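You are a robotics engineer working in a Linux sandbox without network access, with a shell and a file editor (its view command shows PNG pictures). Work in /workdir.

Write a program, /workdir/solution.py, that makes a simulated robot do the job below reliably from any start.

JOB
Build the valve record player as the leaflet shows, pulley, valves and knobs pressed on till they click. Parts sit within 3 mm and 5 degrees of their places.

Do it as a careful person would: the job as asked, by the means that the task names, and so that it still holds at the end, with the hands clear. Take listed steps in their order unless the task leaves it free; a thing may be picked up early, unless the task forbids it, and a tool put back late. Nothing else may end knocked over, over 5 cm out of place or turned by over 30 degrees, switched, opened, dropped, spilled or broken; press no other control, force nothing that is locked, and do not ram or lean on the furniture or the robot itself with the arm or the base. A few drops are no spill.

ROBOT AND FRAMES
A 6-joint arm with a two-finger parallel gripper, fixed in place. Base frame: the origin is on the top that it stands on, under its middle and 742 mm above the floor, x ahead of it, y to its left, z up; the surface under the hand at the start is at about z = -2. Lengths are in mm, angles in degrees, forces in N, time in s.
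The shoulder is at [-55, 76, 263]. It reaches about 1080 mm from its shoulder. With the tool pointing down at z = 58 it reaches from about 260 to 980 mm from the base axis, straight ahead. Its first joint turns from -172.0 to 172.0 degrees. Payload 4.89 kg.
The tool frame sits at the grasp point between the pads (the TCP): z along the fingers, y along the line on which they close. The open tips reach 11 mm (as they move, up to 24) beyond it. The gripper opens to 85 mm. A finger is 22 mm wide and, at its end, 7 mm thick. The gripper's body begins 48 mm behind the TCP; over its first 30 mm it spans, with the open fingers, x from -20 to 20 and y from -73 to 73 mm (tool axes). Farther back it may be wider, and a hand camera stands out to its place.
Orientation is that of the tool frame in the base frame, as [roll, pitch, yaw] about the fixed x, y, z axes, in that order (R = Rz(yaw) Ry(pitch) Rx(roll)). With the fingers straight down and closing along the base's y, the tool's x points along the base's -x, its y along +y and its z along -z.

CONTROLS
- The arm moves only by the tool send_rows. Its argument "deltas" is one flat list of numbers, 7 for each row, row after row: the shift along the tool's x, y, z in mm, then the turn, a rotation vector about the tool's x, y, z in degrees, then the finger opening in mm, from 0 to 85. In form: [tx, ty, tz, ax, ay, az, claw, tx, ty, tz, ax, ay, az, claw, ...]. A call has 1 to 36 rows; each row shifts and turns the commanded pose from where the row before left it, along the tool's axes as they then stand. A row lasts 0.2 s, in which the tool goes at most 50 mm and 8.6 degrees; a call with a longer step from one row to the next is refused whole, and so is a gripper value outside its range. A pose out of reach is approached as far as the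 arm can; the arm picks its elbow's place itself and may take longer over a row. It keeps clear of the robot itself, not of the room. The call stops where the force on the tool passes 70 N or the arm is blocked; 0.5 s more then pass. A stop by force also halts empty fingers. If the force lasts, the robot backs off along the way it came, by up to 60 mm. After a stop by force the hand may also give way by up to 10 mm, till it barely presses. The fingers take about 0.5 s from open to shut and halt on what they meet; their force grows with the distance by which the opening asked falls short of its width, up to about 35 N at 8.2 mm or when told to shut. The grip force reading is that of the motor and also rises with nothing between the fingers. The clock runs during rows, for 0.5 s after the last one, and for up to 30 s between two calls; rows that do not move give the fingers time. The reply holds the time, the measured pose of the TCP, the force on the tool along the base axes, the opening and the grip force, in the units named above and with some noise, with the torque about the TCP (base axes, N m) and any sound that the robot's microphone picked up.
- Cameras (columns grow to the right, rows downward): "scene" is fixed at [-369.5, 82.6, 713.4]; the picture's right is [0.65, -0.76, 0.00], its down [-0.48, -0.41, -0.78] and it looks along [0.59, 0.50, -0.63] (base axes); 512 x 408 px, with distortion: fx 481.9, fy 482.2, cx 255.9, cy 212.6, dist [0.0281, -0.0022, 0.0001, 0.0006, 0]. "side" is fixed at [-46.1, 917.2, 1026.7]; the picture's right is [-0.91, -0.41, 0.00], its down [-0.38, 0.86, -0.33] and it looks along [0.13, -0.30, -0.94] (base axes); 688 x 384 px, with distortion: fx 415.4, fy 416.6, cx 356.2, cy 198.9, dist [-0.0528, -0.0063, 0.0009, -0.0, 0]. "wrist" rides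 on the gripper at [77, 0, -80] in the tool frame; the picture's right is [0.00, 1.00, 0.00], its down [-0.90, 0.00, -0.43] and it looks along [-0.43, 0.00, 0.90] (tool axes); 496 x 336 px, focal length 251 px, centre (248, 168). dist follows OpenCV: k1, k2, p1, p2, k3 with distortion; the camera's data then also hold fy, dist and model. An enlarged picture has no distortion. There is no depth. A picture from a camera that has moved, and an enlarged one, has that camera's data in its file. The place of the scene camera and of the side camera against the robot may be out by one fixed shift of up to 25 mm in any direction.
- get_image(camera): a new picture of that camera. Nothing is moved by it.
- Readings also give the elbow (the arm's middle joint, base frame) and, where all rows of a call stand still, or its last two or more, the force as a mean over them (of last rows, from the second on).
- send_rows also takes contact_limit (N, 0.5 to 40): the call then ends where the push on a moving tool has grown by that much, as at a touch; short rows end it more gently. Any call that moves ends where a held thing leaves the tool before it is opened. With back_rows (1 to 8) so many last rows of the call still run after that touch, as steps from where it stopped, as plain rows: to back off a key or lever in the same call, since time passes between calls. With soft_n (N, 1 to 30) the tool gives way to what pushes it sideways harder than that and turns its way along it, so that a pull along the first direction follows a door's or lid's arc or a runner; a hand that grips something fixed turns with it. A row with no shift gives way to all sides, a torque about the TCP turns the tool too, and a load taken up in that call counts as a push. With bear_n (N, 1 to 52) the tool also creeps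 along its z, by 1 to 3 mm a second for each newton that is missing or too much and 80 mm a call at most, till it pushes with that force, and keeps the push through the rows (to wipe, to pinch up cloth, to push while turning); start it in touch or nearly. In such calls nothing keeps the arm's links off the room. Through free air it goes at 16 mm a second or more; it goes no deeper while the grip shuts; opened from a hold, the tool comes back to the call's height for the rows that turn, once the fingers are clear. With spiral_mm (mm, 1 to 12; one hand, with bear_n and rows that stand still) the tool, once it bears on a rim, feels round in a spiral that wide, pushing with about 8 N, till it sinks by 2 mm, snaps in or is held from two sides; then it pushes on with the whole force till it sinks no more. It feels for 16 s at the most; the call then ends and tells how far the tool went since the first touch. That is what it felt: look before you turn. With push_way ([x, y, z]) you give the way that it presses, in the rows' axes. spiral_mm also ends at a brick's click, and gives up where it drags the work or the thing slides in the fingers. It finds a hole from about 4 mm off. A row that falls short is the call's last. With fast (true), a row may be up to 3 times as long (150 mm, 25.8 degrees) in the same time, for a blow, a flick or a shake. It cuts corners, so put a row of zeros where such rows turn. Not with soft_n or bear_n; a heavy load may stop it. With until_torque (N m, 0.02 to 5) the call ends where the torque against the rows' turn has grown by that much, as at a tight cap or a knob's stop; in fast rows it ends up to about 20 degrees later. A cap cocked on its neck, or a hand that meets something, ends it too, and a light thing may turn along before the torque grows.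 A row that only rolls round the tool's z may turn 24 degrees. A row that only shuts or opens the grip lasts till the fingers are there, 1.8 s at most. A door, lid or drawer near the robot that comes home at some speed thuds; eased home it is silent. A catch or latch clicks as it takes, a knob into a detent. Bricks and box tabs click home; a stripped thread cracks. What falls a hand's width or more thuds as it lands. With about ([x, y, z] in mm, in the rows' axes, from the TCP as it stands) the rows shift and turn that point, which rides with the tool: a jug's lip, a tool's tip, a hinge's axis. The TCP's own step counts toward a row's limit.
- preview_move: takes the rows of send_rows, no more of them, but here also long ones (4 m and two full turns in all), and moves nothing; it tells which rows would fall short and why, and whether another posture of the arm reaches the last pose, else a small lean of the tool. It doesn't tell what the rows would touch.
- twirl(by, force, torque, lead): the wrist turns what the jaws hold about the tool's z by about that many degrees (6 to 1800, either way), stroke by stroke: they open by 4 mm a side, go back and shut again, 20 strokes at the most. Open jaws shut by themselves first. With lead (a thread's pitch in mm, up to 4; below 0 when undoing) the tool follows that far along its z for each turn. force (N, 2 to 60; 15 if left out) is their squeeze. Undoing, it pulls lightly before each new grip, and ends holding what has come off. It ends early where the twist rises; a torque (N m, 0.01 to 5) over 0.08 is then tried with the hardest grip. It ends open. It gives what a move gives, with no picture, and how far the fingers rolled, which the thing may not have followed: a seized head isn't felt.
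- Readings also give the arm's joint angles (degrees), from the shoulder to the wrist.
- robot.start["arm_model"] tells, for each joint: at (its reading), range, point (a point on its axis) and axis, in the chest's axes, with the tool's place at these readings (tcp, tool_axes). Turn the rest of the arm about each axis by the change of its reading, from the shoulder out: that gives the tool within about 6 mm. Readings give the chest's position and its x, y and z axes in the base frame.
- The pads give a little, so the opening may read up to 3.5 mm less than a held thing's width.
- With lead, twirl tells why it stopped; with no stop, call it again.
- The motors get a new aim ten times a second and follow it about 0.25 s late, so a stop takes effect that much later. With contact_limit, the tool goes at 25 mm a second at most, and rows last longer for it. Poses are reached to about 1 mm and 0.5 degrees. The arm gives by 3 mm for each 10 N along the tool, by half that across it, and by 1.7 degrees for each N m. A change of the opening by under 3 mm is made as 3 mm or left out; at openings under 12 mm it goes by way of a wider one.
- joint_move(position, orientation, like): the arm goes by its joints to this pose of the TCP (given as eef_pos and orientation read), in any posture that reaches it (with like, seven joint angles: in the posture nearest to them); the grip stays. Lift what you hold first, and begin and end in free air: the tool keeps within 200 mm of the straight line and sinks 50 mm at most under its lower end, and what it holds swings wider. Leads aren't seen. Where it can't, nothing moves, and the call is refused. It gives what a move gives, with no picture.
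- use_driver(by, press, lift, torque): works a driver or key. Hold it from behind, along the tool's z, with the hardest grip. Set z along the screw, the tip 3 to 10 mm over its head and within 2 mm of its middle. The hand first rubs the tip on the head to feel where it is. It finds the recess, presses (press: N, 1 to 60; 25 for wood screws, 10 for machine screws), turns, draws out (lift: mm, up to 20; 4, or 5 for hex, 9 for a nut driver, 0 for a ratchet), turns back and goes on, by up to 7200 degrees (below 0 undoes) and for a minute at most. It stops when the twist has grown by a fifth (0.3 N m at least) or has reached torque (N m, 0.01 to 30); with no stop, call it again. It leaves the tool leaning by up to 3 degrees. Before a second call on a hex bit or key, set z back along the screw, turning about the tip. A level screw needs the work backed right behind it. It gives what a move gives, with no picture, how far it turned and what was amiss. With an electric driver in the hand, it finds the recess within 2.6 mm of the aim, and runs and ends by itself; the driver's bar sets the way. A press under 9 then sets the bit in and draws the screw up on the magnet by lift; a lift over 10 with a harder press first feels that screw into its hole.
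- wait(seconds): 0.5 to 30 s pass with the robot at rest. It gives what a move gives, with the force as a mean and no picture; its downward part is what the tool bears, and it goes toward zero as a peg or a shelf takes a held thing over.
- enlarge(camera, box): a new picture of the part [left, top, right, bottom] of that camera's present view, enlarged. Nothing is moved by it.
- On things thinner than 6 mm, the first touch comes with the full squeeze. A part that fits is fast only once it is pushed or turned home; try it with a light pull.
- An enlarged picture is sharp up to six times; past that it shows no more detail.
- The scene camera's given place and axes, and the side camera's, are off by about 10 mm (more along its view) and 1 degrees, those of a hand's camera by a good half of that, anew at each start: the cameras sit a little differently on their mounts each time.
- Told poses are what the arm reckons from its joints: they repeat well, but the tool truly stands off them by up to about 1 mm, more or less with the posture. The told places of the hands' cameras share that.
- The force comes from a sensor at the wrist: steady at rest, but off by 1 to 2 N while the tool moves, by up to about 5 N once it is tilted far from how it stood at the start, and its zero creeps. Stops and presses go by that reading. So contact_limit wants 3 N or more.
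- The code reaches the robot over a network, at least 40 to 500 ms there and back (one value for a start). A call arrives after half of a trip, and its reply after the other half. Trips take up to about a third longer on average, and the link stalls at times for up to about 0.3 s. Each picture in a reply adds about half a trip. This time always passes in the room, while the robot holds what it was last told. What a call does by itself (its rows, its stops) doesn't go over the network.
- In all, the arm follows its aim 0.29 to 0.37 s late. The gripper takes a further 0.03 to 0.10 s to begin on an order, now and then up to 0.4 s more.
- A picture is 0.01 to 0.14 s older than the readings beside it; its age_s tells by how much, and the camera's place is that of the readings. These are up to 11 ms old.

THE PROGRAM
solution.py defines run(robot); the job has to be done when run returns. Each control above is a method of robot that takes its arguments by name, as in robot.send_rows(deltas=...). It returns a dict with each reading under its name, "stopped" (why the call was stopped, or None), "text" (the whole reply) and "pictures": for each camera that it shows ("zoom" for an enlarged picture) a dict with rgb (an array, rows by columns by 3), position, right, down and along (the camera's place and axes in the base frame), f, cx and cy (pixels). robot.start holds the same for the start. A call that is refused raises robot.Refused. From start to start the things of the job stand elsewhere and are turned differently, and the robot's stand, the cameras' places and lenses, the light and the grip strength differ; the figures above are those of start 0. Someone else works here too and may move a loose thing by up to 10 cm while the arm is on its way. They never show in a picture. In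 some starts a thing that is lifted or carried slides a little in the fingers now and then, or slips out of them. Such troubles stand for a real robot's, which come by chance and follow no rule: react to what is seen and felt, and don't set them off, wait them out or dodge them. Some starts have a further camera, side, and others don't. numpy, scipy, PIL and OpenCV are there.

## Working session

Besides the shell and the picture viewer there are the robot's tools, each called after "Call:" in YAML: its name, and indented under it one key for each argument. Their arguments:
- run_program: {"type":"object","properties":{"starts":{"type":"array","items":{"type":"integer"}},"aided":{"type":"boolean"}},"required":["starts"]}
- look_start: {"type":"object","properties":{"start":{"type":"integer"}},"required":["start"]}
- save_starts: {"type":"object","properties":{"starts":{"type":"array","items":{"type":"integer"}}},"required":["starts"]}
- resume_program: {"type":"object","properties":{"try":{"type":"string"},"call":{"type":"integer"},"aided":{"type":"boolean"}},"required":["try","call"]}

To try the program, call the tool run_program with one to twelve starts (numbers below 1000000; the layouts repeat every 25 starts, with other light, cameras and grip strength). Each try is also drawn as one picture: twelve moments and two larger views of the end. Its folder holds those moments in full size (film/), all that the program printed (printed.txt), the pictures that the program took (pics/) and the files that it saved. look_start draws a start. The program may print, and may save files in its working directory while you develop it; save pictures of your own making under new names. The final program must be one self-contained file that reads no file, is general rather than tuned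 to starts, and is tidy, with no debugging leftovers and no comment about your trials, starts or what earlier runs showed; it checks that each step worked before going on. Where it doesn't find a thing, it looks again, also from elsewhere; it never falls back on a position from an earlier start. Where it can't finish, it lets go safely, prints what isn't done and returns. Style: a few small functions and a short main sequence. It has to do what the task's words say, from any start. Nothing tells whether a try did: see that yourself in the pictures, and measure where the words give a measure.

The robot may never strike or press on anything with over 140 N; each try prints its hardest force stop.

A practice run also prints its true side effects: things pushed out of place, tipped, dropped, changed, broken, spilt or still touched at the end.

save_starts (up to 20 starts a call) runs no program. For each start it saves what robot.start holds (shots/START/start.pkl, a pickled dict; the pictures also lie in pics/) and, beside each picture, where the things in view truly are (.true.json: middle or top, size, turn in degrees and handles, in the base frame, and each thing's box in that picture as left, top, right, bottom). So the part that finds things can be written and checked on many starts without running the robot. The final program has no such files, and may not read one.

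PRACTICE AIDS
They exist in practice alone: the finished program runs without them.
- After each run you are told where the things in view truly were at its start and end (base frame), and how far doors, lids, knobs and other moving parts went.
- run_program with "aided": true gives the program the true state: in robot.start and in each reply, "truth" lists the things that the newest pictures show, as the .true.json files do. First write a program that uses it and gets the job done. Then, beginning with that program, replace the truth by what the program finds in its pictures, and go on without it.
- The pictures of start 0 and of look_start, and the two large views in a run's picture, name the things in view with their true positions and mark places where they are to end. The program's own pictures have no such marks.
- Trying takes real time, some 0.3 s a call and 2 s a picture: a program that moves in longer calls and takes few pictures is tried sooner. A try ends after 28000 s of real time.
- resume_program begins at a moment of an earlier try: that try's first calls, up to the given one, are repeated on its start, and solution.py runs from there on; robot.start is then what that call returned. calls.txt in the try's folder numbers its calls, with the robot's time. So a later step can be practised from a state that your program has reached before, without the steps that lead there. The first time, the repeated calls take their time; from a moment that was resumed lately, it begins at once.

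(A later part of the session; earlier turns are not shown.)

View /workdir/runs/012_start0/film.png

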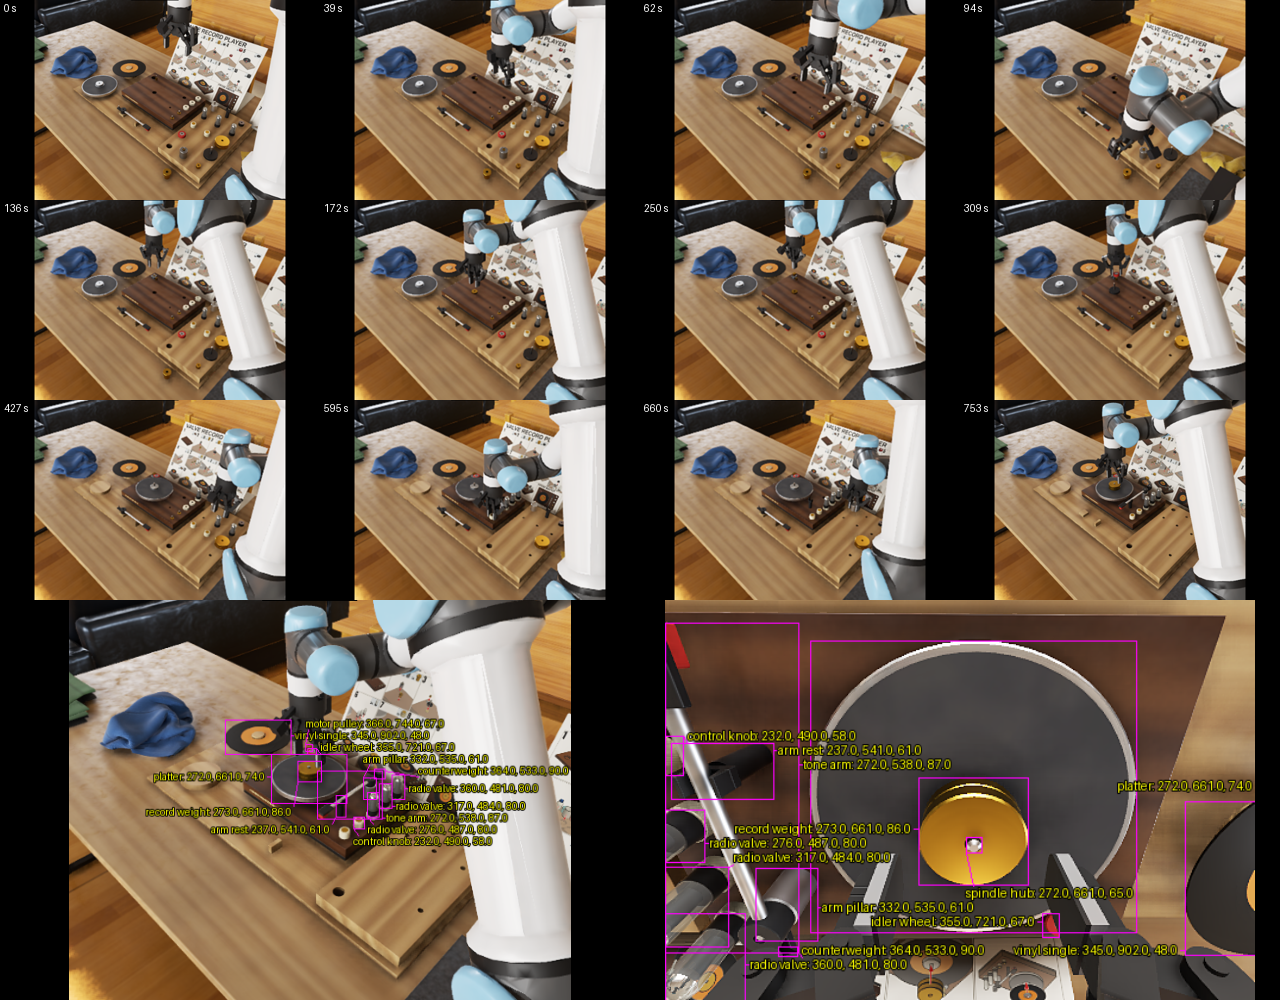

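```bash
cd /workdir && ls && wc -l src/* && cat src/a_geom.py src/a_zdebug.py src/b_kit.py
```

```text
dev.py
exp
mont.py
mp.py
mq.py
old
ov.py
pics
runs
shots
solution.py
src
start0
t.py
tr.py
v
  174 src/a_geom.py
   23 src/a_zdebug.py
  101 src/b_kit.py
  131 src/c_vision.py
   31 src/d_kitfind.py
  174 src/e_hand.py
  129 src/f_bench.py
  130 src/g_search.py
   98 src/h_plan.py
   92 src/i_steps.py
 1083 total
"""Builds the valve record player in the leaflet's order.

The kit is described by simple solids. They are fitted to edges in the hand camera's pictures (to
find a part, to see how it sits in the fingers, to find its seat and to check the result), and they
are the obstacles when a grip or a viewpoint is chosen. Poses are 4 x 4 matrices in the base frame,
lengths are in mm and angles in degrees.
"""
from copy import copy
from dataclasses import dataclass
from functools import cached_property, lru_cache
from itertools import product

import cv2
import numpy as np
from numpy.linalg import inv, norm
from scipy.optimize import least_squares
from scipy.spatial.transform import Rotation

X, Y, Z = np.eye(3)


class Trouble(Exception):
    """A step did not work out."""


# ---------------------------------------------------------------- poses

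def unit(v):
    return v / np.maximum(norm(v, axis=-1, keepdims=True), 1e-9)


def shift(*v):
    pose = np.eye(4)
    pose[:3, 3] = np.ravel(v)
    return pose


def turn(vector):
    pose = np.eye(4)
    pose[:3, :3] = cv2.Rodrigues(np.radians(np.asarray(vector, float)))[0]
    return pose


def turn_of(pose):
    return Rotation.from_matrix(pose[:3, :3]).as_rotvec(degrees=True)


def carry(pose, points):
    return np.asarray(points, float) @ pose[:3, :3].T + pose[:3, 3]


def place(pose):
    return pose[:3, 3]


def heading(v):
    return np.degrees(np.arctan2(v[1], v[0]))


def wrap(angle):
    return (angle + 180) % 360 - 180


def swing(a, b):
    """The shortest turn that takes direction a to direction b, as a rotation vector."""
    axis = np.cross(a, b)
    return unit(axis if norm(axis) > 1e-6 else Y) * np.degrees(np.arctan2(norm(axis), a @ b))


def tilt(pose):
    return norm(swing(pose[:3, 2], Z))


def raised(pose, by):
    return shift(0, 0, by) @ pose


def nudge(pose, step):
    """The pose, shifted by step[:3] and turned about its own origin by step[3:], in base axes."""
    return shift(place(pose) + step[:3]) @ turn(step[3:6]) @ shift(-place(pose)) @ pose


# ---------------------------------------------------------------- solids

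def line(a, b):
    count = int(np.clip(norm(b - a) / 1.2, 2, 200))
    along = (np.arange(count)[:, None] + 0.5) / count
    return a + along * (b - a), np.tile(unit(b - a), (count, 1))


def circle(radius, height):
    a = np.linspace(0, 2 * np.pi, 12 * int(np.clip(radius / 3 + 0.5, 1, 14)), endpoint=False)
    return np.c_[radius * np.cos(a), radius * np.sin(a), height + 0 * a], np.c_[-np.sin(a), np.cos(a), 0 * a]


class Lathe:
    """A turned solid, given by the corners (radius, height) of its outline from the foot up."""

    def __init__(self, *outline, at=np.eye(4)):
        self.r, self.z = np.array(outline, float).T
        self.at = at
        self.low = np.array([-self.r.max(), -self.r.max(), self.z[0]])
        self.high = np.array([self.r.max(), self.r.max(), self.z[-1]])

    def gap(self, p):
        z = p[..., 2]
        radius = np.interp(np.clip(z, self.z[0] + 1e-3, self.z[-1] - 1e-3), self.z, self.r)
        return np.maximum(np.hypot(p[..., 0], p[..., 1]) - radius, np.maximum(self.z[0] - z, z - self.z[-1]))

    def edges(self, eye):
        for r, z in zip(self.r, self.z):
            yield circle(r, z)
        for r0, z0, r1, z1 in zip(self.r, self.z, self.r[1:], self.z[1:]):
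            if z1 - z0 > 2:
                cosine = (r0 + (eye[2] - z0) * (r1 - r0) / (z1 - z0)) / max(np.hypot(*eye[:2]), 1e-6)
                for side in (-1, 1) if abs(cosine) < 1 else ():
                    a = np.arctan2(eye[1], eye[0]) + side * np.arccos(cosine)
                    out = np.array([np.cos(a), np.sin(a), 0])
                    yield line(r0 * out + z0 * Z, r1 * out + z1 * Z)


class Box:
    def __init__(self, xs, ys, zs, at=np.eye(4)):
        self.low, self.high = np.sort(np.array([xs, ys, zs], float)).T
        self.at = at

    def gap(self, p):
        return np.maximum(self.low - p, p - self.high).max(-1)

    def edges(self, eye):
        for corner in product((0, 1), repeat=3):
            start = np.where(corner, self.high, self.low)
            for axis in np.eye(3)[np.equal(corner, 0)]:
                yield line(start, start + axis * (self.high - self.low))


def posed(solids, pose):
    return [(solid, pose @ solid.at) for solid in solids]


@lru_cache(None)
def skin(*solids):
    """Points all over the solids' surfaces."""
    found = []
    for solid in solids:
        if isinstance(solid, Box):
            counts = np.minimum((solid.high - solid.low) // 4 + 2, 8).astype(int)
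            points = np.array(list(product(*map(np.linspace, solid.low, solid.high, counts))))
            points = points[solid.gap(points) > -0.01]
        else:
            between = np.arange(solid.z[0] + 4.1, solid.z[-1], 8)
            rings = zip(np.r_[solid.r, np.interp(between, solid.z, solid.r)], np.r_[solid.z, between])
            points = np.concatenate([circle(r, z)[0][::3] for r, z in rings])
        found.append(carry(solid.at, points))
    return np.concatenate(found)


def gaps(bodies, points, far=12.0):
    """How far each point lies outside the nearest of the posed solids, up to far."""
    flat = points.reshape(-1, 3)
    result = np.full(len(flat), far)
    corners = np.array(list(product(*zip(flat.min(0), flat.max(0)))))
    for solid, pose in bodies:
        back = inv(pose)
        hull = carry(back, corners)
        if (hull.min(0) < solid.high + far).all() and (hull.max(0) > solid.low - far).all():
            result = np.minimum(result, solid.gap(carry(back, flat)))
    return result.reshape(points.shape[:-1])


def in_sight(points, eye, bodies):
    depths = np.r_[0.4, 0.8, 1.3, 2, 3, 4.5, 6:30:2, 30:130:4]
    rays = points[:, None] + depths[:, None] * unit(eye - points)[:, None]
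    return gaps(bodies, rays, 0.0).min(1) > -0.04


import pickle as _pickle, time as _time  # DBG
np.set_printoptions(suppress=True, precision=2, linewidth=200)  # DBG
_STATE = dict(t=0.0, n=0, t0=_time.time())  # DBG
def say(*a):  # DBG
    with open("log.txt", "a") as f: print("%6.1f" % _STATE["t"], *[round(float(x), 2) if isinstance(x, (float, np.floating)) else x for x in a], file=f)  # DBG
def keep(*a):  # DBG
    with open("keep.pkl", "ab") as f: _pickle.dump((_STATE["t"],) + a, f)  # DBG
def log_reply(arm, reply):  # DBG
    _STATE["t"] = reply["time_s"]; _STATE["arm"] = arm  # DBG
    known = ("time_s", "eef_pos", "orientation", "wrist_force", "torque", "opening", "gripper_force", "joint angles", "elbow", "chest", "mean force", "joints allow", "stopped")  # DBG
    extra = [l for l in reply["text"].split("\n") if not l.startswith(known)]  # DBG
    say("    .", place(arm.pose), arm.force, arm.opening, reply["gripper_force"], reply["stopped"] or "", *extra)  # DBG
def show(label, view, solids, pose, share):  # DBG
    _STATE["n"] += 1; arm = _STATE["arm"]  # DBG
    im = np.clip(view.rgb, 0, 255).astype(np.uint8).copy()  # DBG
    if pose is not None:  # DBG
        for p in view.outline(posed(solids, pose))[1]: cv2.circle(im, tuple(np.round(p * 16).astype(int).tolist()), 10, (0, 255, 0), -1, cv2.LINE_AA, 4)  # DBG
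    cv2.putText(im, "%d %s %.2f" % (_STATE["n"], label, share), (4, 326), 0, 0.8, (255, 255, 0), 2)  # DBG
    cv2.imwrite("o%03d.jpg" % _STATE["n"], im[..., ::-1])  # DBG
    keep("view", _STATE["n"], label, view.rgb.astype(np.uint8), view.told, view.pose, view.f, view.centre, arm.pose, arm.opening, pose, share)  # DBG
    say("  view", _STATE["n"], label, share, "real", round(_time.time() - _STATE["t0"]))  # DBG


# ---------------------------------------------------------------- the kit
# Its frame: origin under the plinth's main bore, x towards the tray, y towards the leaflet.

OAK, WALNUT, ORANGE, BLACK, SLATE = (150, 110, 62), (85, 48, 34), (215, 135, 50), (32, 28, 26), (72, 68, 66)


def ring(radius, *at):
    return Lathe((radius, 0), at=shift(at))


MAIN_AT, MOTOR_AT, STUD_AT, PILLAR_AT, REST_AT = (0, 0), (-88.4, 86.1), (-65.7, 77.9), (121.6, 67.3), (121.6, -27.7)
SOCKETS_AT = [(173.6, y) for y in (98.4, 56.4, 14.4)]
SHAFTS_AT = [(173.6, y) for y in (-29.6, -71.6)]

PLINTH = Box((-120.5, 199.5), (-97.5, 122.5), (0, 47))
POSTS = [Lathe((5, 0), (5, 14), (2.5, 14), (2.5, 25), (1.5, 26), at=shift(*STUD_AT, 47)),
         *(Lathe((12.6, 0), (12.6, 9), (4.2, 10), at=shift(*at, 47)) for at in SOCKETS_AT),
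         *(Lathe((7, 0), (7, 2.8), (3, 2.8), (3, 13.5), (1.9, 14.6), at=shift(*at, 47)) for at in SHAFTS_AT)]
FITTINGS = POSTS + [ring(10.25, *MAIN_AT, 47), ring(14.3, *MOTOR_AT, 47), ring(8.2, *PILLAR_AT, 47),
                    ring(4.2, *REST_AT, 47)]
SLOTS = [ring(10.9, 255, -177.4, 35), ring(8.9, 255, 102.6, 35), ring(4.9, 385, -107.4, 35), ring(4.9, 320, 102.6, 35),
         *(ring(4.9, x, 32.6, 35) for x in (255, 320, 385))]
GROUND = [Box((-900, 900), (-900, 900), (-60, -2)), Box((-353, 430), (-223, 146.3), (-2, 7)),
          Box((228.3, 415.6), (-209, 134.7), (0, 35)), PLINTH]
STANDS = [Lathe((45, 7), (45, 15), (30, 15), (30, 47), (17.6, 47), (17.6, 51), (15.5, 53), at=shift(-245.2, 56, 0)),
          Lathe((50, 7), (50, 23), at=shift(-245, -131.7, 0)),
          Box((-36, -5), (-182, -152), (7, 19)), Box((65, 75), (-182, -152), (7, 26))]
LEAFLETS = [Box((-155, 264), (0, 150), (0, 305), at=shift(0, 174, -2) @ turn(-30 * X)),
            Box((390, 820), (0, 150), (0, 310), at=shift(0, 148, -2) @ turn(-29 * X))]
FIXTURES = GROUND + POSTS + STANDS + LEAFLETS


@dataclass(eq=False)
class Part:
    name: str
    solids: list
    holds: list             # stretches of its axis that the fingers may take: from, to, width
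    home: np.ndarray        # its pose as packed
    seat: np.ndarray        # its pose in the finished player
    depth: float            # the way from meeting its seat to being home
    carrier: object = None  # the part that it sits on
    clicks: bool = False
    period: int = 15        # turned about its axis by a multiple of this, it sits as well
    reversible: bool = False

    @cached_property
    def points(self):
        return skin(*self.solids)

    @cached_property
    def middle(self):
        return (self.points.min(0) + self.points.max(0)).round() / 2

    @cached_property
    def size(self):
        return norm(self.points - self.middle, axis=1).max()


MOTOR = Part("drive motor", [Lathe((13, 0), (14, 1), (14, 32.7), (13, 33.7), (5, 33.7), (5, 37.7), (2, 37.7), (2, 48),
                                   (1, 49))],
             [(0, 33, 28)], shift(320, -177.4, 35), shift(*MOTOR_AT, 23), 24)
BEARING = Part("main bearing", [Lathe((4.3, 0), (9, 0), (10, 1), (10, 22), (14, 22), (14, 29.3), (13.3, 30), (4.3, 30))],
               [(22, 29.5, 28), (0, 22, 20)], shift(255, -177.4, 13), shift(*MAIN_AT, 25), 22)
PULLEY = Part("motor pulley", [Lathe((2.2, 0), (7.2, 0), (8, 0.8), (8, 11.2), (7.2, 12), (2.2, 12))],
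              [(0, 11.5, 16)], shift(385, -177.4, 35), shift(*MOTOR_AT, 61), 11, MOTOR, clicks=True, reversible=True)
HUB = Part("spindle hub", [Lathe((2.7, 0), (4, 1.3), (4, 26), (25, 26), (25, 34.3), (24.3, 35), (3.6, 35), (3.6, 69.5),
                                 (2.1, 71))],
           [(35, 69.5, 7), (26, 34.5, 50), (0, 26, 8)], shift(385, -107.4, 9), shift(*MAIN_AT, 29), 26, BEARING)
IDLER = Part("idler wheel", [Lathe((2.7, 0), (14, 0), (15, 1), (15, 11), (14, 12), (8.8, 12), (2.7, 12))],
             [(0, 11.5, 30)], shift(255, -107.4, 35), shift(*STUD_AT, 61), 12, reversible=True)
PLATTER = Part("platter", [Lathe((84, 0), (85, 1), (85, 11), (82, 12.6), (18.8, 12.6), (18.8, 19.6), (17.5, 21),
                                 (3.85, 21))],
               [(11.8, 19.6, 38)], shift(-245, -131.7, 23), shift(*MAIN_AT, 64), 36, HUB)
VALVES = [Part("radio valve", [Lathe((3, 0), (4, 1), (4, 8), (11, 8), (11, 22), (10.4, 22), (10.4, 52), (9, 57),
                                     (5, 60.7), (0.1, 62))],
               [(8, 22, 22), (22, 52, 21)], shift(x, 32.6, 27), shift(*at, 49), 8, clicks=True)
          for x, at in zip((255, 320, 385), SOCKETS_AT)]
KNOBS = [Part("control knob", [Lathe((3.2, 0), (11, 0), (11, 13.7), (9.5, 16), (7.1, 16))],
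              [(0, 13.5, 22)], shift(x, -37.4, 35), shift(*at, 50), 12, clicks=True)
         for x, at in zip((255, 320), SHAFTS_AT)]
PILLAR = Part("arm pillar", [Lathe((6.5, 0), (8, 1.5), (8, 20), (13, 20), (13, 49), (12, 50), (3, 50), (3, 65.8),
                                   (1.8, 67))],
              [(20, 49, 26)], shift(255, 102.6, 15), shift(*PILLAR_AT, 27), 20)
REST = Part("arm rest", [Lathe((3, 0), (4, 1), (4, 18), (7, 18), (7, 50)), Box((-9, 9), (-5, 5), (50, 54.3)),
                         Box((-9, -7), (-5, 5), (54.3, 64.5)), Box((7, 9), (-5, 5), (54.3, 64.5))],
            [(50, 64.5, 18), (18, 50, 14)], shift(320, 102.6, 17), shift(*REST_AT, 29), 18, period=180)
TONE_ARM = Part("tone arm", [Lathe((12, 0), (12, 17.2), (3.25, 17.2)), Box((-40, -11), (-5.6, 5.6), (0, 5.6)),
                             Lathe((2.3, 5.6), (2.3, 19), at=shift(-31.7, 0, 0)), Box((129, 160), (-7.9, 7.9), (9, 14)),
                             Lathe((3.9, 11), (3.9, 129), at=shift(0, 0, 10.8) @ turn(90 * Y))],
                [(0, 17, 24)], shift(-20.3, -167.3, 19), shift(*PILLAR_AT, 77) @ turn(-90 * Z), 17, PILLAR, period=360)
COUNTERWEIGHT = Part("counterweight", [Lathe((2.8, 0), (11, 0), (11, 12.5), (10.5, 13), (2.8, 13))],
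                     [(0, 12.5, 22)], shift(385, 102.6, 35), TONE_ARM.seat @ shift(-31.7, 0, 5.6), 13.5, TONE_ARM,
                     reversible=True)
RECORD = Part("record", [Lathe((19.3, 0), (87.5, 0), (87.5, 2), (46, 2), (19.3, 2))],
              [], shift(-245.2, 56, 47), shift(*MAIN_AT, 77), 8, PLATTER)
WEIGHT = Part("record weight", [Lathe((4, 0), (25.2, 0), (26, 0.8), (26, 19.1), (24.9, 20), (4, 20))],
              [(0, 19, 52)], shift(385, -37.4, 35), shift(*MAIN_AT, 85), 15, PLATTER, reversible=True)
PARTS = [MOTOR, BEARING, PULLEY, HUB, IDLER, PLATTER, *VALVES, *KNOBS, REST, PILLAR, TONE_ARM, COUNTERWEIGHT,
         RECORD, WEIGHT]
```

```bash
cd /workdir && cat src/c_vision.py src/d_kitfind.py src/e_hand.py
```

```text
# ---------------------------------------------------------------- pictures

class View:
    """A picture with its camera; mount corrects the camera's told pose, screens stand in its way."""

    def __init__(self, picture, mount=np.eye(4), screens=()):
        axes = np.array([picture[k] for k in ("right", "down", "along")]).T
        self.told = shift(picture["position"]) @ turn(turn_of(axes))
        self.pose = self.told @ mount
        self.f = picture["f"]
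        self.centre = np.array([picture["cx"], picture["cy"]]) - 0.5
        self.rgb = np.asarray(picture["rgb"], np.float32)
        self.tone = cv2.GaussianBlur(np.sqrt(self.rgb + 12), (0, 0), 0.8)
        self.screens = list(screens)

    def within(self, frame):
        """The same view, described in another frame."""
        view = copy(self)
        view.pose = inv(frame) @ self.pose
        view.screens = [(solid, inv(frame) @ pose) for solid, pose in self.screens]
        return view

    def pixels(self, points):
        q = carry(inv(self.pose), points)
        return q[..., :2] / np.maximum(q[..., 2:], 1) * self.f + self.centre

    def on_level(self, pixel, z):
        ray = self.pose[:3, :3] @ np.r_[(pixel - self.centre) / self.f, 1]
        return place(self.pose) + ray * (z - self.pose[2, 3]) / min(ray[2], -0.05)

    def scale(self, point):
        return self.f / max(carry(inv(self.pose), point)[2], 50)

    def shows(self, pixels, margin=3):
        return ((pixels > margin) & (pixels < np.array(self.rgb.shape[1::-1]) - 1 - margin)).all(-1)

    def outline(self, bodies, others=()):
        """The edge points of posed solids that this view should show, with their pixels and normals."""
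        eye = place(self.pose)
        pieces = [(carry(at, p), t @ at[:3, :3].T) for s, at in bodies for p, t in s.edges(carry(inv(at), eye))]
        points, tangents = map(np.concatenate, zip(*pieces))
        pixels = self.pixels(points)
        seen = self.shows(pixels)
        if seen.any():
            seen[seen] = in_sight(points[seen], eye, bodies + self.screens + list(others))
        along = unit(self.pixels(points + 0.1 * tangents) - pixels)
        return points[seen], pixels[seen], (along[:, ::-1] * [1, -1])[seen]

    def edge_field(self, blur):
        """The edges' strength (0 to 1) and doubled direction, as two channels."""
        tone = cv2.GaussianBlur(self.tone, (0, 0), blur)
        gx, gy = (cv2.Sobel(tone, -1, *way) * float(np.hypot(blur, 1)) / 8 for way in ((1, 0), (0, 1)))
        xx, xy, yy = (gx * gx).sum(2), (gx * gy).sum(2), (gy * gy).sum(2)
        return np.dstack([xx - yy, 2 * xy]) / (xx + yy + 0.25)[..., None]

    def nearest_edges(self, pixels, normals, reach):
        """For each pixel: the way along its normal to the likeliest edge, and that edge's weight."""
        steps = np.arange(-np.ceil(reach) - 2, np.ceil(reach) + 3)
        across = pixels[:, None] + steps[:, None] * normals[:, None]
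        along = (normals[:, ::-1] * [1, -1])[:, None]
        strip = sum(sample(self.tone, across + k * along) for k in (-1.5, 0, 1.5)) / 3
        slope = norm(strip[:, 2:] - strip[:, :-2], axis=2)
        before, here, after = slope[:, :-2], slope[:, 1:-1], slope[:, 2:]
        ways = steps[2:-2] + np.clip((before - after) / np.minimum(2 * (before + after) - 4 * here, -1e-6), -1, 1)
        weights = ((here >= before) & (here > after)) * here ** 2 / (here ** 2 + 0.4)
        best = np.arange(len(ways)), (weights * np.exp(-(ways / reach) ** 2)).argmax(1)
        return ways[best], weights[best]


def sample(image, pixels):
    return cv2.remap(image, pixels.astype(np.float32), None, cv2.INTER_LINEAR, borderMode=cv2.BORDER_REPLICATE)


def refine(solids, pose, views, play, others=(), reaches=(1.5, 1.0, 0.6, 0.4, 0.3)):
    """Fits a model to the edges in the views. play: how far it may be off, as for nudge.

    Returns the pose and the share of the model's edges that the pictures confirm."""
    step, share = np.zeros(6), 0.0
    for reach in reaches:
        now, matches = nudge(pose, step), []
        for view in views:
            points, pixels, normals = view.outline(posed(solids, now), others)
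            if len(points) >= 10:
                span = max(reach * view.scale(points.mean(0)), 1.5)
                ways, weights = view.nearest_edges(pixels, normals, span)
                matches.append((view, carry(inv(now), points), pixels + ways[:, None] * normals, normals / span, weights))
        if not matches:
            return pose, 0.0

        def misses(step):
            return np.concatenate([((view.pixels(carry(nudge(pose, step), points)) - found) * normals).sum(1)
                                   for view, points, found, normals, _ in matches])

        weights = np.concatenate([match[-1] for match in matches])
        for _ in range(4):
            miss = misses(step)
            slopes = np.array([misses(step + 0.01 * e) - miss for e in np.eye(6)]) / 0.01
            trust = slopes * weights / (1 + (2 * miss) ** 2) ** 2 * 30 / len(miss)
            prior = 1 / np.square(play)
            step = step - np.linalg.solve(trust @ slopes.T + np.diag(prior), trust @ miss + prior * step)
        share = np.mean(weights * (np.abs(misses(step)) < 0.8))
    return nudge(pose, step), share


def agreement(bodies, view, field, offsets):
    """How well the solids' edges agree with a view's edge field at each of the offsets."""
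    points, pixels, normals = view.outline(bodies)
    if len(points) < 10:
        return np.zeros(len(offsets))
    some = slice(None, None, len(points) // 120 + 1)
    middle, (nx, ny) = points.mean(0), normals[some].T
    moves = view.pixels(middle + offsets) - view.pixels(middle)
    found = sample(field, pixels[some] + moves[:, None])
    return (found[..., 0] * (nx * nx - ny * ny) + found[..., 1] * 2 * nx * ny).mean(1)


def match(solids, guesses, views, radius, play, others=(), heights=(0,)):
    """The best fit of a model within radius of any of the guessed poses, and its share of edges."""
    pitch = max(radius / 14, 0.4)
    span = np.arange(-radius, radius + 0.01, pitch)
    offsets = np.array(list(product(span, span, heights)))
    fields = [view.edge_field(max(0.6 * pitch * view.scale(place(guesses[0])), 0.7)) for view in views]
    found = []
    for guess in guesses:
        scores = sum(agreement(posed(solids, guess), *pair, offsets) for pair in zip(views, fields))
        found.append((scores.max(), shift(offsets[scores.argmax()]) @ guess))
    found.sort(key=lambda item: -item[0])
    reaches = np.geomspace(2.5 * pitch, 0.3, 5 if pitch < 1 else 8)
    return max((refine(solids, pose, views, play, others, reaches) for _, pose in found[:10]), key=lambda fit: fit[1])


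def likeness(rgb, colour):
    """How like the colour each pixel is, from 0 to 1; brightness counts for little."""
    r, g, b = np.moveaxis(np.log(rgb + 20) - np.log(np.float32(colour) + 20), -1, 0)
    return np.exp(-((r + g + b) / 2.4) ** 2 - ((r - b) / 0.42) ** 2 - ((r - 2 * g + b) / 0.26) ** 2)


def grid(xs, ys, z):
    return np.stack(np.broadcast_arrays(xs[None], ys[:, None], z), -1).astype(float)


def spot_kit(view, pitch=6):
    """The kit's rough pose from the colours of plinth, record and platter, and how well they match."""
    cells = grid(np.arange(-360, 210, pitch), np.arange(-246, 150, pitch), 45)
    record, platter = (norm((cells - place(part.home))[..., :2], axis=-1) for part in (RECORD, PLATTER))
    patches = [(PLINTH.gap(cells) < 0, WALNUT), ((record > 22) & (record < 42), ORANGE),
               ((record > 50) & (record < 84), BLACK), ((platter > 25) & (platter < 78), SLATE),
               ((platter > 92) & (platter < 114), OAK), ((record > 92) & (record < 114), OAK)]
    maps = [cv2.blur(likeness(view.rgb, colour), (3, 3)) for _, colour in patches]
    span, best = np.arange(-780, 780, pitch), (None, -1)
    for yaw in range(0, 360, 3):
        frame = shift(view.on_level(view.centre, 45) * [1, 1, 0]) @ turn(yaw * Z)
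        pixels, scores = view.pixels(carry(frame, grid(span, span, 45))), 1
        for (patch, _), like in zip(patches, maps):
            level = sample(like, pixels) * view.shows(pixels) + 0.01
            scores = scores * cv2.matchTemplate(level, np.float32(patch / patch.sum()), cv2.TM_CCORR)
        _, score, _, corner = cv2.minMaxLoc(scores ** (1 / len(patches)))
        if score > best[1]:
            best = frame @ shift(*(span[list(corner)] - cells[0, 0, :2]), 0), score
    return best


# ---------------------------------------------------------------- the arm

JOINT_STEP = 0.1  # the joints' resolution


def pointing_down(side, lean=0.0):
    """The hand pointing down with its camera towards the heading side, leant over to that side."""
    return turn(side * Z) @ turn(lean * Y) @ turn(180 * X)


def lean_and_side(pose):
    lean = swing(-Z, pose[:3, 2])
    return lean, heading((turn(-lean) @ pose)[:3, 0])


def tip_reach(opening):
    return np.sqrt(57.15 ** 2 - (opening / 2 - 6) ** 2) - 33.15


@lru_cache(None)
def hand_solids(opening):
    half, tip = opening / 2, tip_reach(opening)
    link = np.array([0, 34 - opening / 2.9, -12 - opening / 4 - tip])
    solids = [Box((-20, 20), (-40, 40), (-100, -48)), Lathe((40, -200), (40, -96)),
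              Box((62, 98), (-16, 16), (-120, -88)), Box((-57, -30), (-18, 18), (-125, -83))]
    for side in np.eye(4), turn(180 * Z):
        solids += [Box((-11, 11), (half, half + 7), (tip - 38, tip), side),
                   Box((-8, 8), (half, half + 11), (tip - 13, tip - 5), side),
                   Box((-8, 8), (half, half + 14), (tip - 44, tip - 12), side),
                   Box((-20, 20), (half, half + 15), (-50, tip - 39), side),
                   Box((-14, 14), (half, half + 31), (tip - 58, tip - 43), side),
                   Box((-14, 14), (-7, 7), (0, norm(link) + 7),
                       side @ shift(0, half + 24, tip - 51) @ turn(swing(Z, link)))]
    return solids


def hand_skin(opening):
    return skin(*hand_solids(min(round(opening), 85)))


def hand_is_clear(pose, opening, bodies, spare=1.2):
    """Whether the fingertips keep this far from the bodies, and the rest of the hand a little farther."""
    points = hand_skin(opening)
    margins = spare + np.minimum(0.07 * (points[:, 2].max() - points[:, 2]), 4)
    return (gaps(bodies, carry(pose, points), spare + 5) > margins).all()


def between(start, goal, pitch=45.0, spin=0):
    """Poses from start to goal, a row apart; spin adds whole turns about the tool's axis."""
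    leans, sides = zip(lean_and_side(start), lean_and_side(goal))
    twist = wrap(sides[1] - sides[0]) + 360 * spin
    count = int(max(norm(place(goal) - place(start)) / pitch, (abs(twist) + norm(leans[1] - leans[0])) / 8.4)) + 1
    return [shift(place(start) * (1 - t) + place(goal) * t) @ turn(leans[0] * (1 - t) + leans[1] * t)
            @ pointing_down(sides[0] + t * twist) for t in np.arange(1, count + 1) / count]


def rows_through(poses, claw):
    steps = [inv(a) @ b for a, b in zip(poses, poses[1:])]
    return [float(x) for step in steps for x in (*place(step), *turn_of(step), claw)]


class Arm:
    def __init__(self, robot):
        self.robot, self.claw, self.mount, self.clicks = robot, 85.0, np.eye(4), 0
        self.read(robot.start)
        self.model = {key: np.array(value, float) for key, value in robot.start["arm_model"].items()}
        self.chest = shift(robot.start["chest position"])
        self.lens = View(robot.start["pictures"]["wrist"])
        self.eye = inv(self.pose) @ self.lens.told

    def read(self, reply):
        """Takes in a reply; tells whether its call ran to the end."""
        rotation = Rotation.from_euler("xyz", reply["orientation"], degrees=True)
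        self.pose = shift(reply["eef_pos"]) @ turn(rotation.as_rotvec(degrees=True))
        self.joints, self.opening = np.array(reply["joint angles"]), reply["opening"]
        self.force = np.array(reply.get("mean force", reply["wrist_force"]))
        self.clicks += "click" in reply["text"]
        log_reply(self, reply)  # DBG
        return not reply["stopped"] and "out of reach" not in reply["text"]

    def links(self, joints):
        """The tool's pose and the joints' places and axes at these joint angles."""
        model, pose, points, axes = self.model, self.chest, [], []
        for point, axis, angle in zip(model["point"], model["axis"], joints - model["at"]):
            points.append(carry(pose, point))
            axes.append(pose[:3, :3] @ axis)
            pose = pose @ shift(point) @ turn(axis * angle) @ shift(-point)
        tool = shift(model["tcp"])
        tool[:3, :3] = model["tool_axes"].T
        return pose @ tool, np.array(points), np.array(axes)

    def solve(self, goal, joints):
        """The joint angles near the given ones that reach the goal, or None."""
        for _ in range(25):
            pose, points, axes = self.links(joints)
            miss = np.r_[place(goal) - place(pose), 5 * turn_of(goal @ inv(pose))]
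            if norm(miss) < 1:
                return joints
            slopes = np.c_[np.radians(np.cross(axes, place(pose) - points)), 5 * axes]
            step = np.linalg.solve(slopes @ slopes.T + 0.02 * np.eye(len(joints)), slopes @ miss)
            joints = joints + step * min(1, 25 / np.abs(step).max())
        return None

    def limb_points(self, joints):
        """Points along the middle of the forearm and the wrist."""
        pose, points, axes = self.links(joints)
        wrist = carry(pose, -242 * Z)
        ends = [(points[3], points[4]), (points[4] + 20 * axes[4], points[5]), (points[5] + 20 * axes[5], wrist),
                (carry(pose, -265 * Z), carry(pose, -200 * Z))]
        return np.concatenate([np.linspace(a, b, 6) for a, b in ends])

    def can_follow(self, poses, bodies, reserve):
        """Whether the arm gets through the poses, clear of the bodies and itself, with a reserve in its joints."""
        joints, limbs = self.joints, []
        low = np.minimum(self.model["range"][:, 0] + reserve, joints - 1)
        high = np.maximum(self.model["range"][:, 1] - 2, joints + 1)
        for pose in poses:
            before, joints = joints, self.solve(pose, joints)
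            if joints is None or np.abs(joints - before).max() > 35 or (joints < low).any() or (joints > high).any():
                return False
            limbs.append(self.limb_points(joints))
        if gaps(bodies, np.array(limbs), 60.0).min() < 52:
            return False
        some = poses[::-(len(poses) // 36 + 1)][::-1]
        try:
            return not self.robot.preview_move(deltas=rows_through([self.pose] + some, self.claw)).get("would fall short")
        except self.robot.Refused:
            return False

    def follow(self, poses, **options):
        """Sends the poses as rows; tells whether all of them ran."""
        poses = [self.pose] + poses
        return all(self.read(self.robot.send_rows(deltas=rows_through(poses[first:first + 37], self.claw), **options))
                   for first in range(0, len(poses) - 1, 36))

    def move(self, goal, pitch=20.0, **options):
        return self.follow(between(self.pose, goal, pitch) + [goal], **options)

    def aim(self, goal, point, tries=3):
        """Brings a point that rides with the hand to where the goal has it, by whole steps of the joints."""
        weights = np.array([1, 1, 0.6, 0.5, 0.5, 0.4])
        for _ in range(tries):
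            miss = np.r_[carry(goal, point) - carry(self.pose, point), turn_of(goal @ inv(self.pose))]
            if norm(miss * weights) < 0.35:
                break
            pose, points, axes = self.links(self.joints)
            steps = JOINT_STEP * np.c_[np.radians(np.cross(axes, carry(pose, point) - points)), axes]
            counts = np.linalg.lstsq(steps.T, miss, rcond=0.005)[0].round()
            moves = (counts + list(product((0, -1, 1), repeat=len(counts)))) @ steps
            best = moves[norm((moves - miss) * weights, axis=1).argmin()]
            self.move(nudge(self.pose @ shift(point), best) @ shift(-point))
            say("      aim", miss, carry(goal, point) - carry(self.pose, point))  # DBG

    def grip(self, opening):
        self.claw = float(np.clip(opening, 0, 85))
        self.follow([self.pose] * 2)

    def picture(self, point=None, size=None):
        """A view from the hand's camera, enlarged to what lies within size of the point."""
        height, width = self.lens.rgb.shape[:2]
        middle = half = np.array([width, height]) / 2
        if point is not None:
            self.lens.pose = self.pose @ self.eye @ self.mount
            half = middle * np.clip(size * self.lens.scale(point) / middle[1], 1 / 6, 1)
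            middle = np.clip(self.lens.pixels(point), half, 2 * middle - half)
        reply = self.robot.enlarge(camera="wrist", box=np.r_[middle - half, middle + half].tolist())
        return View(reply["pictures"]["zoom"], self.mount, posed(hand_solids(round(self.opening))[4:], self.pose))

    def facing(self, point, side, slant, distance, aside=0):
        """The pose from which the camera sees the point from the heading side, slant off the vertical."""
        sight = (turn(12 * X) @ turn(aside * Y))[:3, 2] * distance
        return shift(point) @ pointing_down(side, slant - 13.4) @ shift(-carry(self.eye, sight))
```

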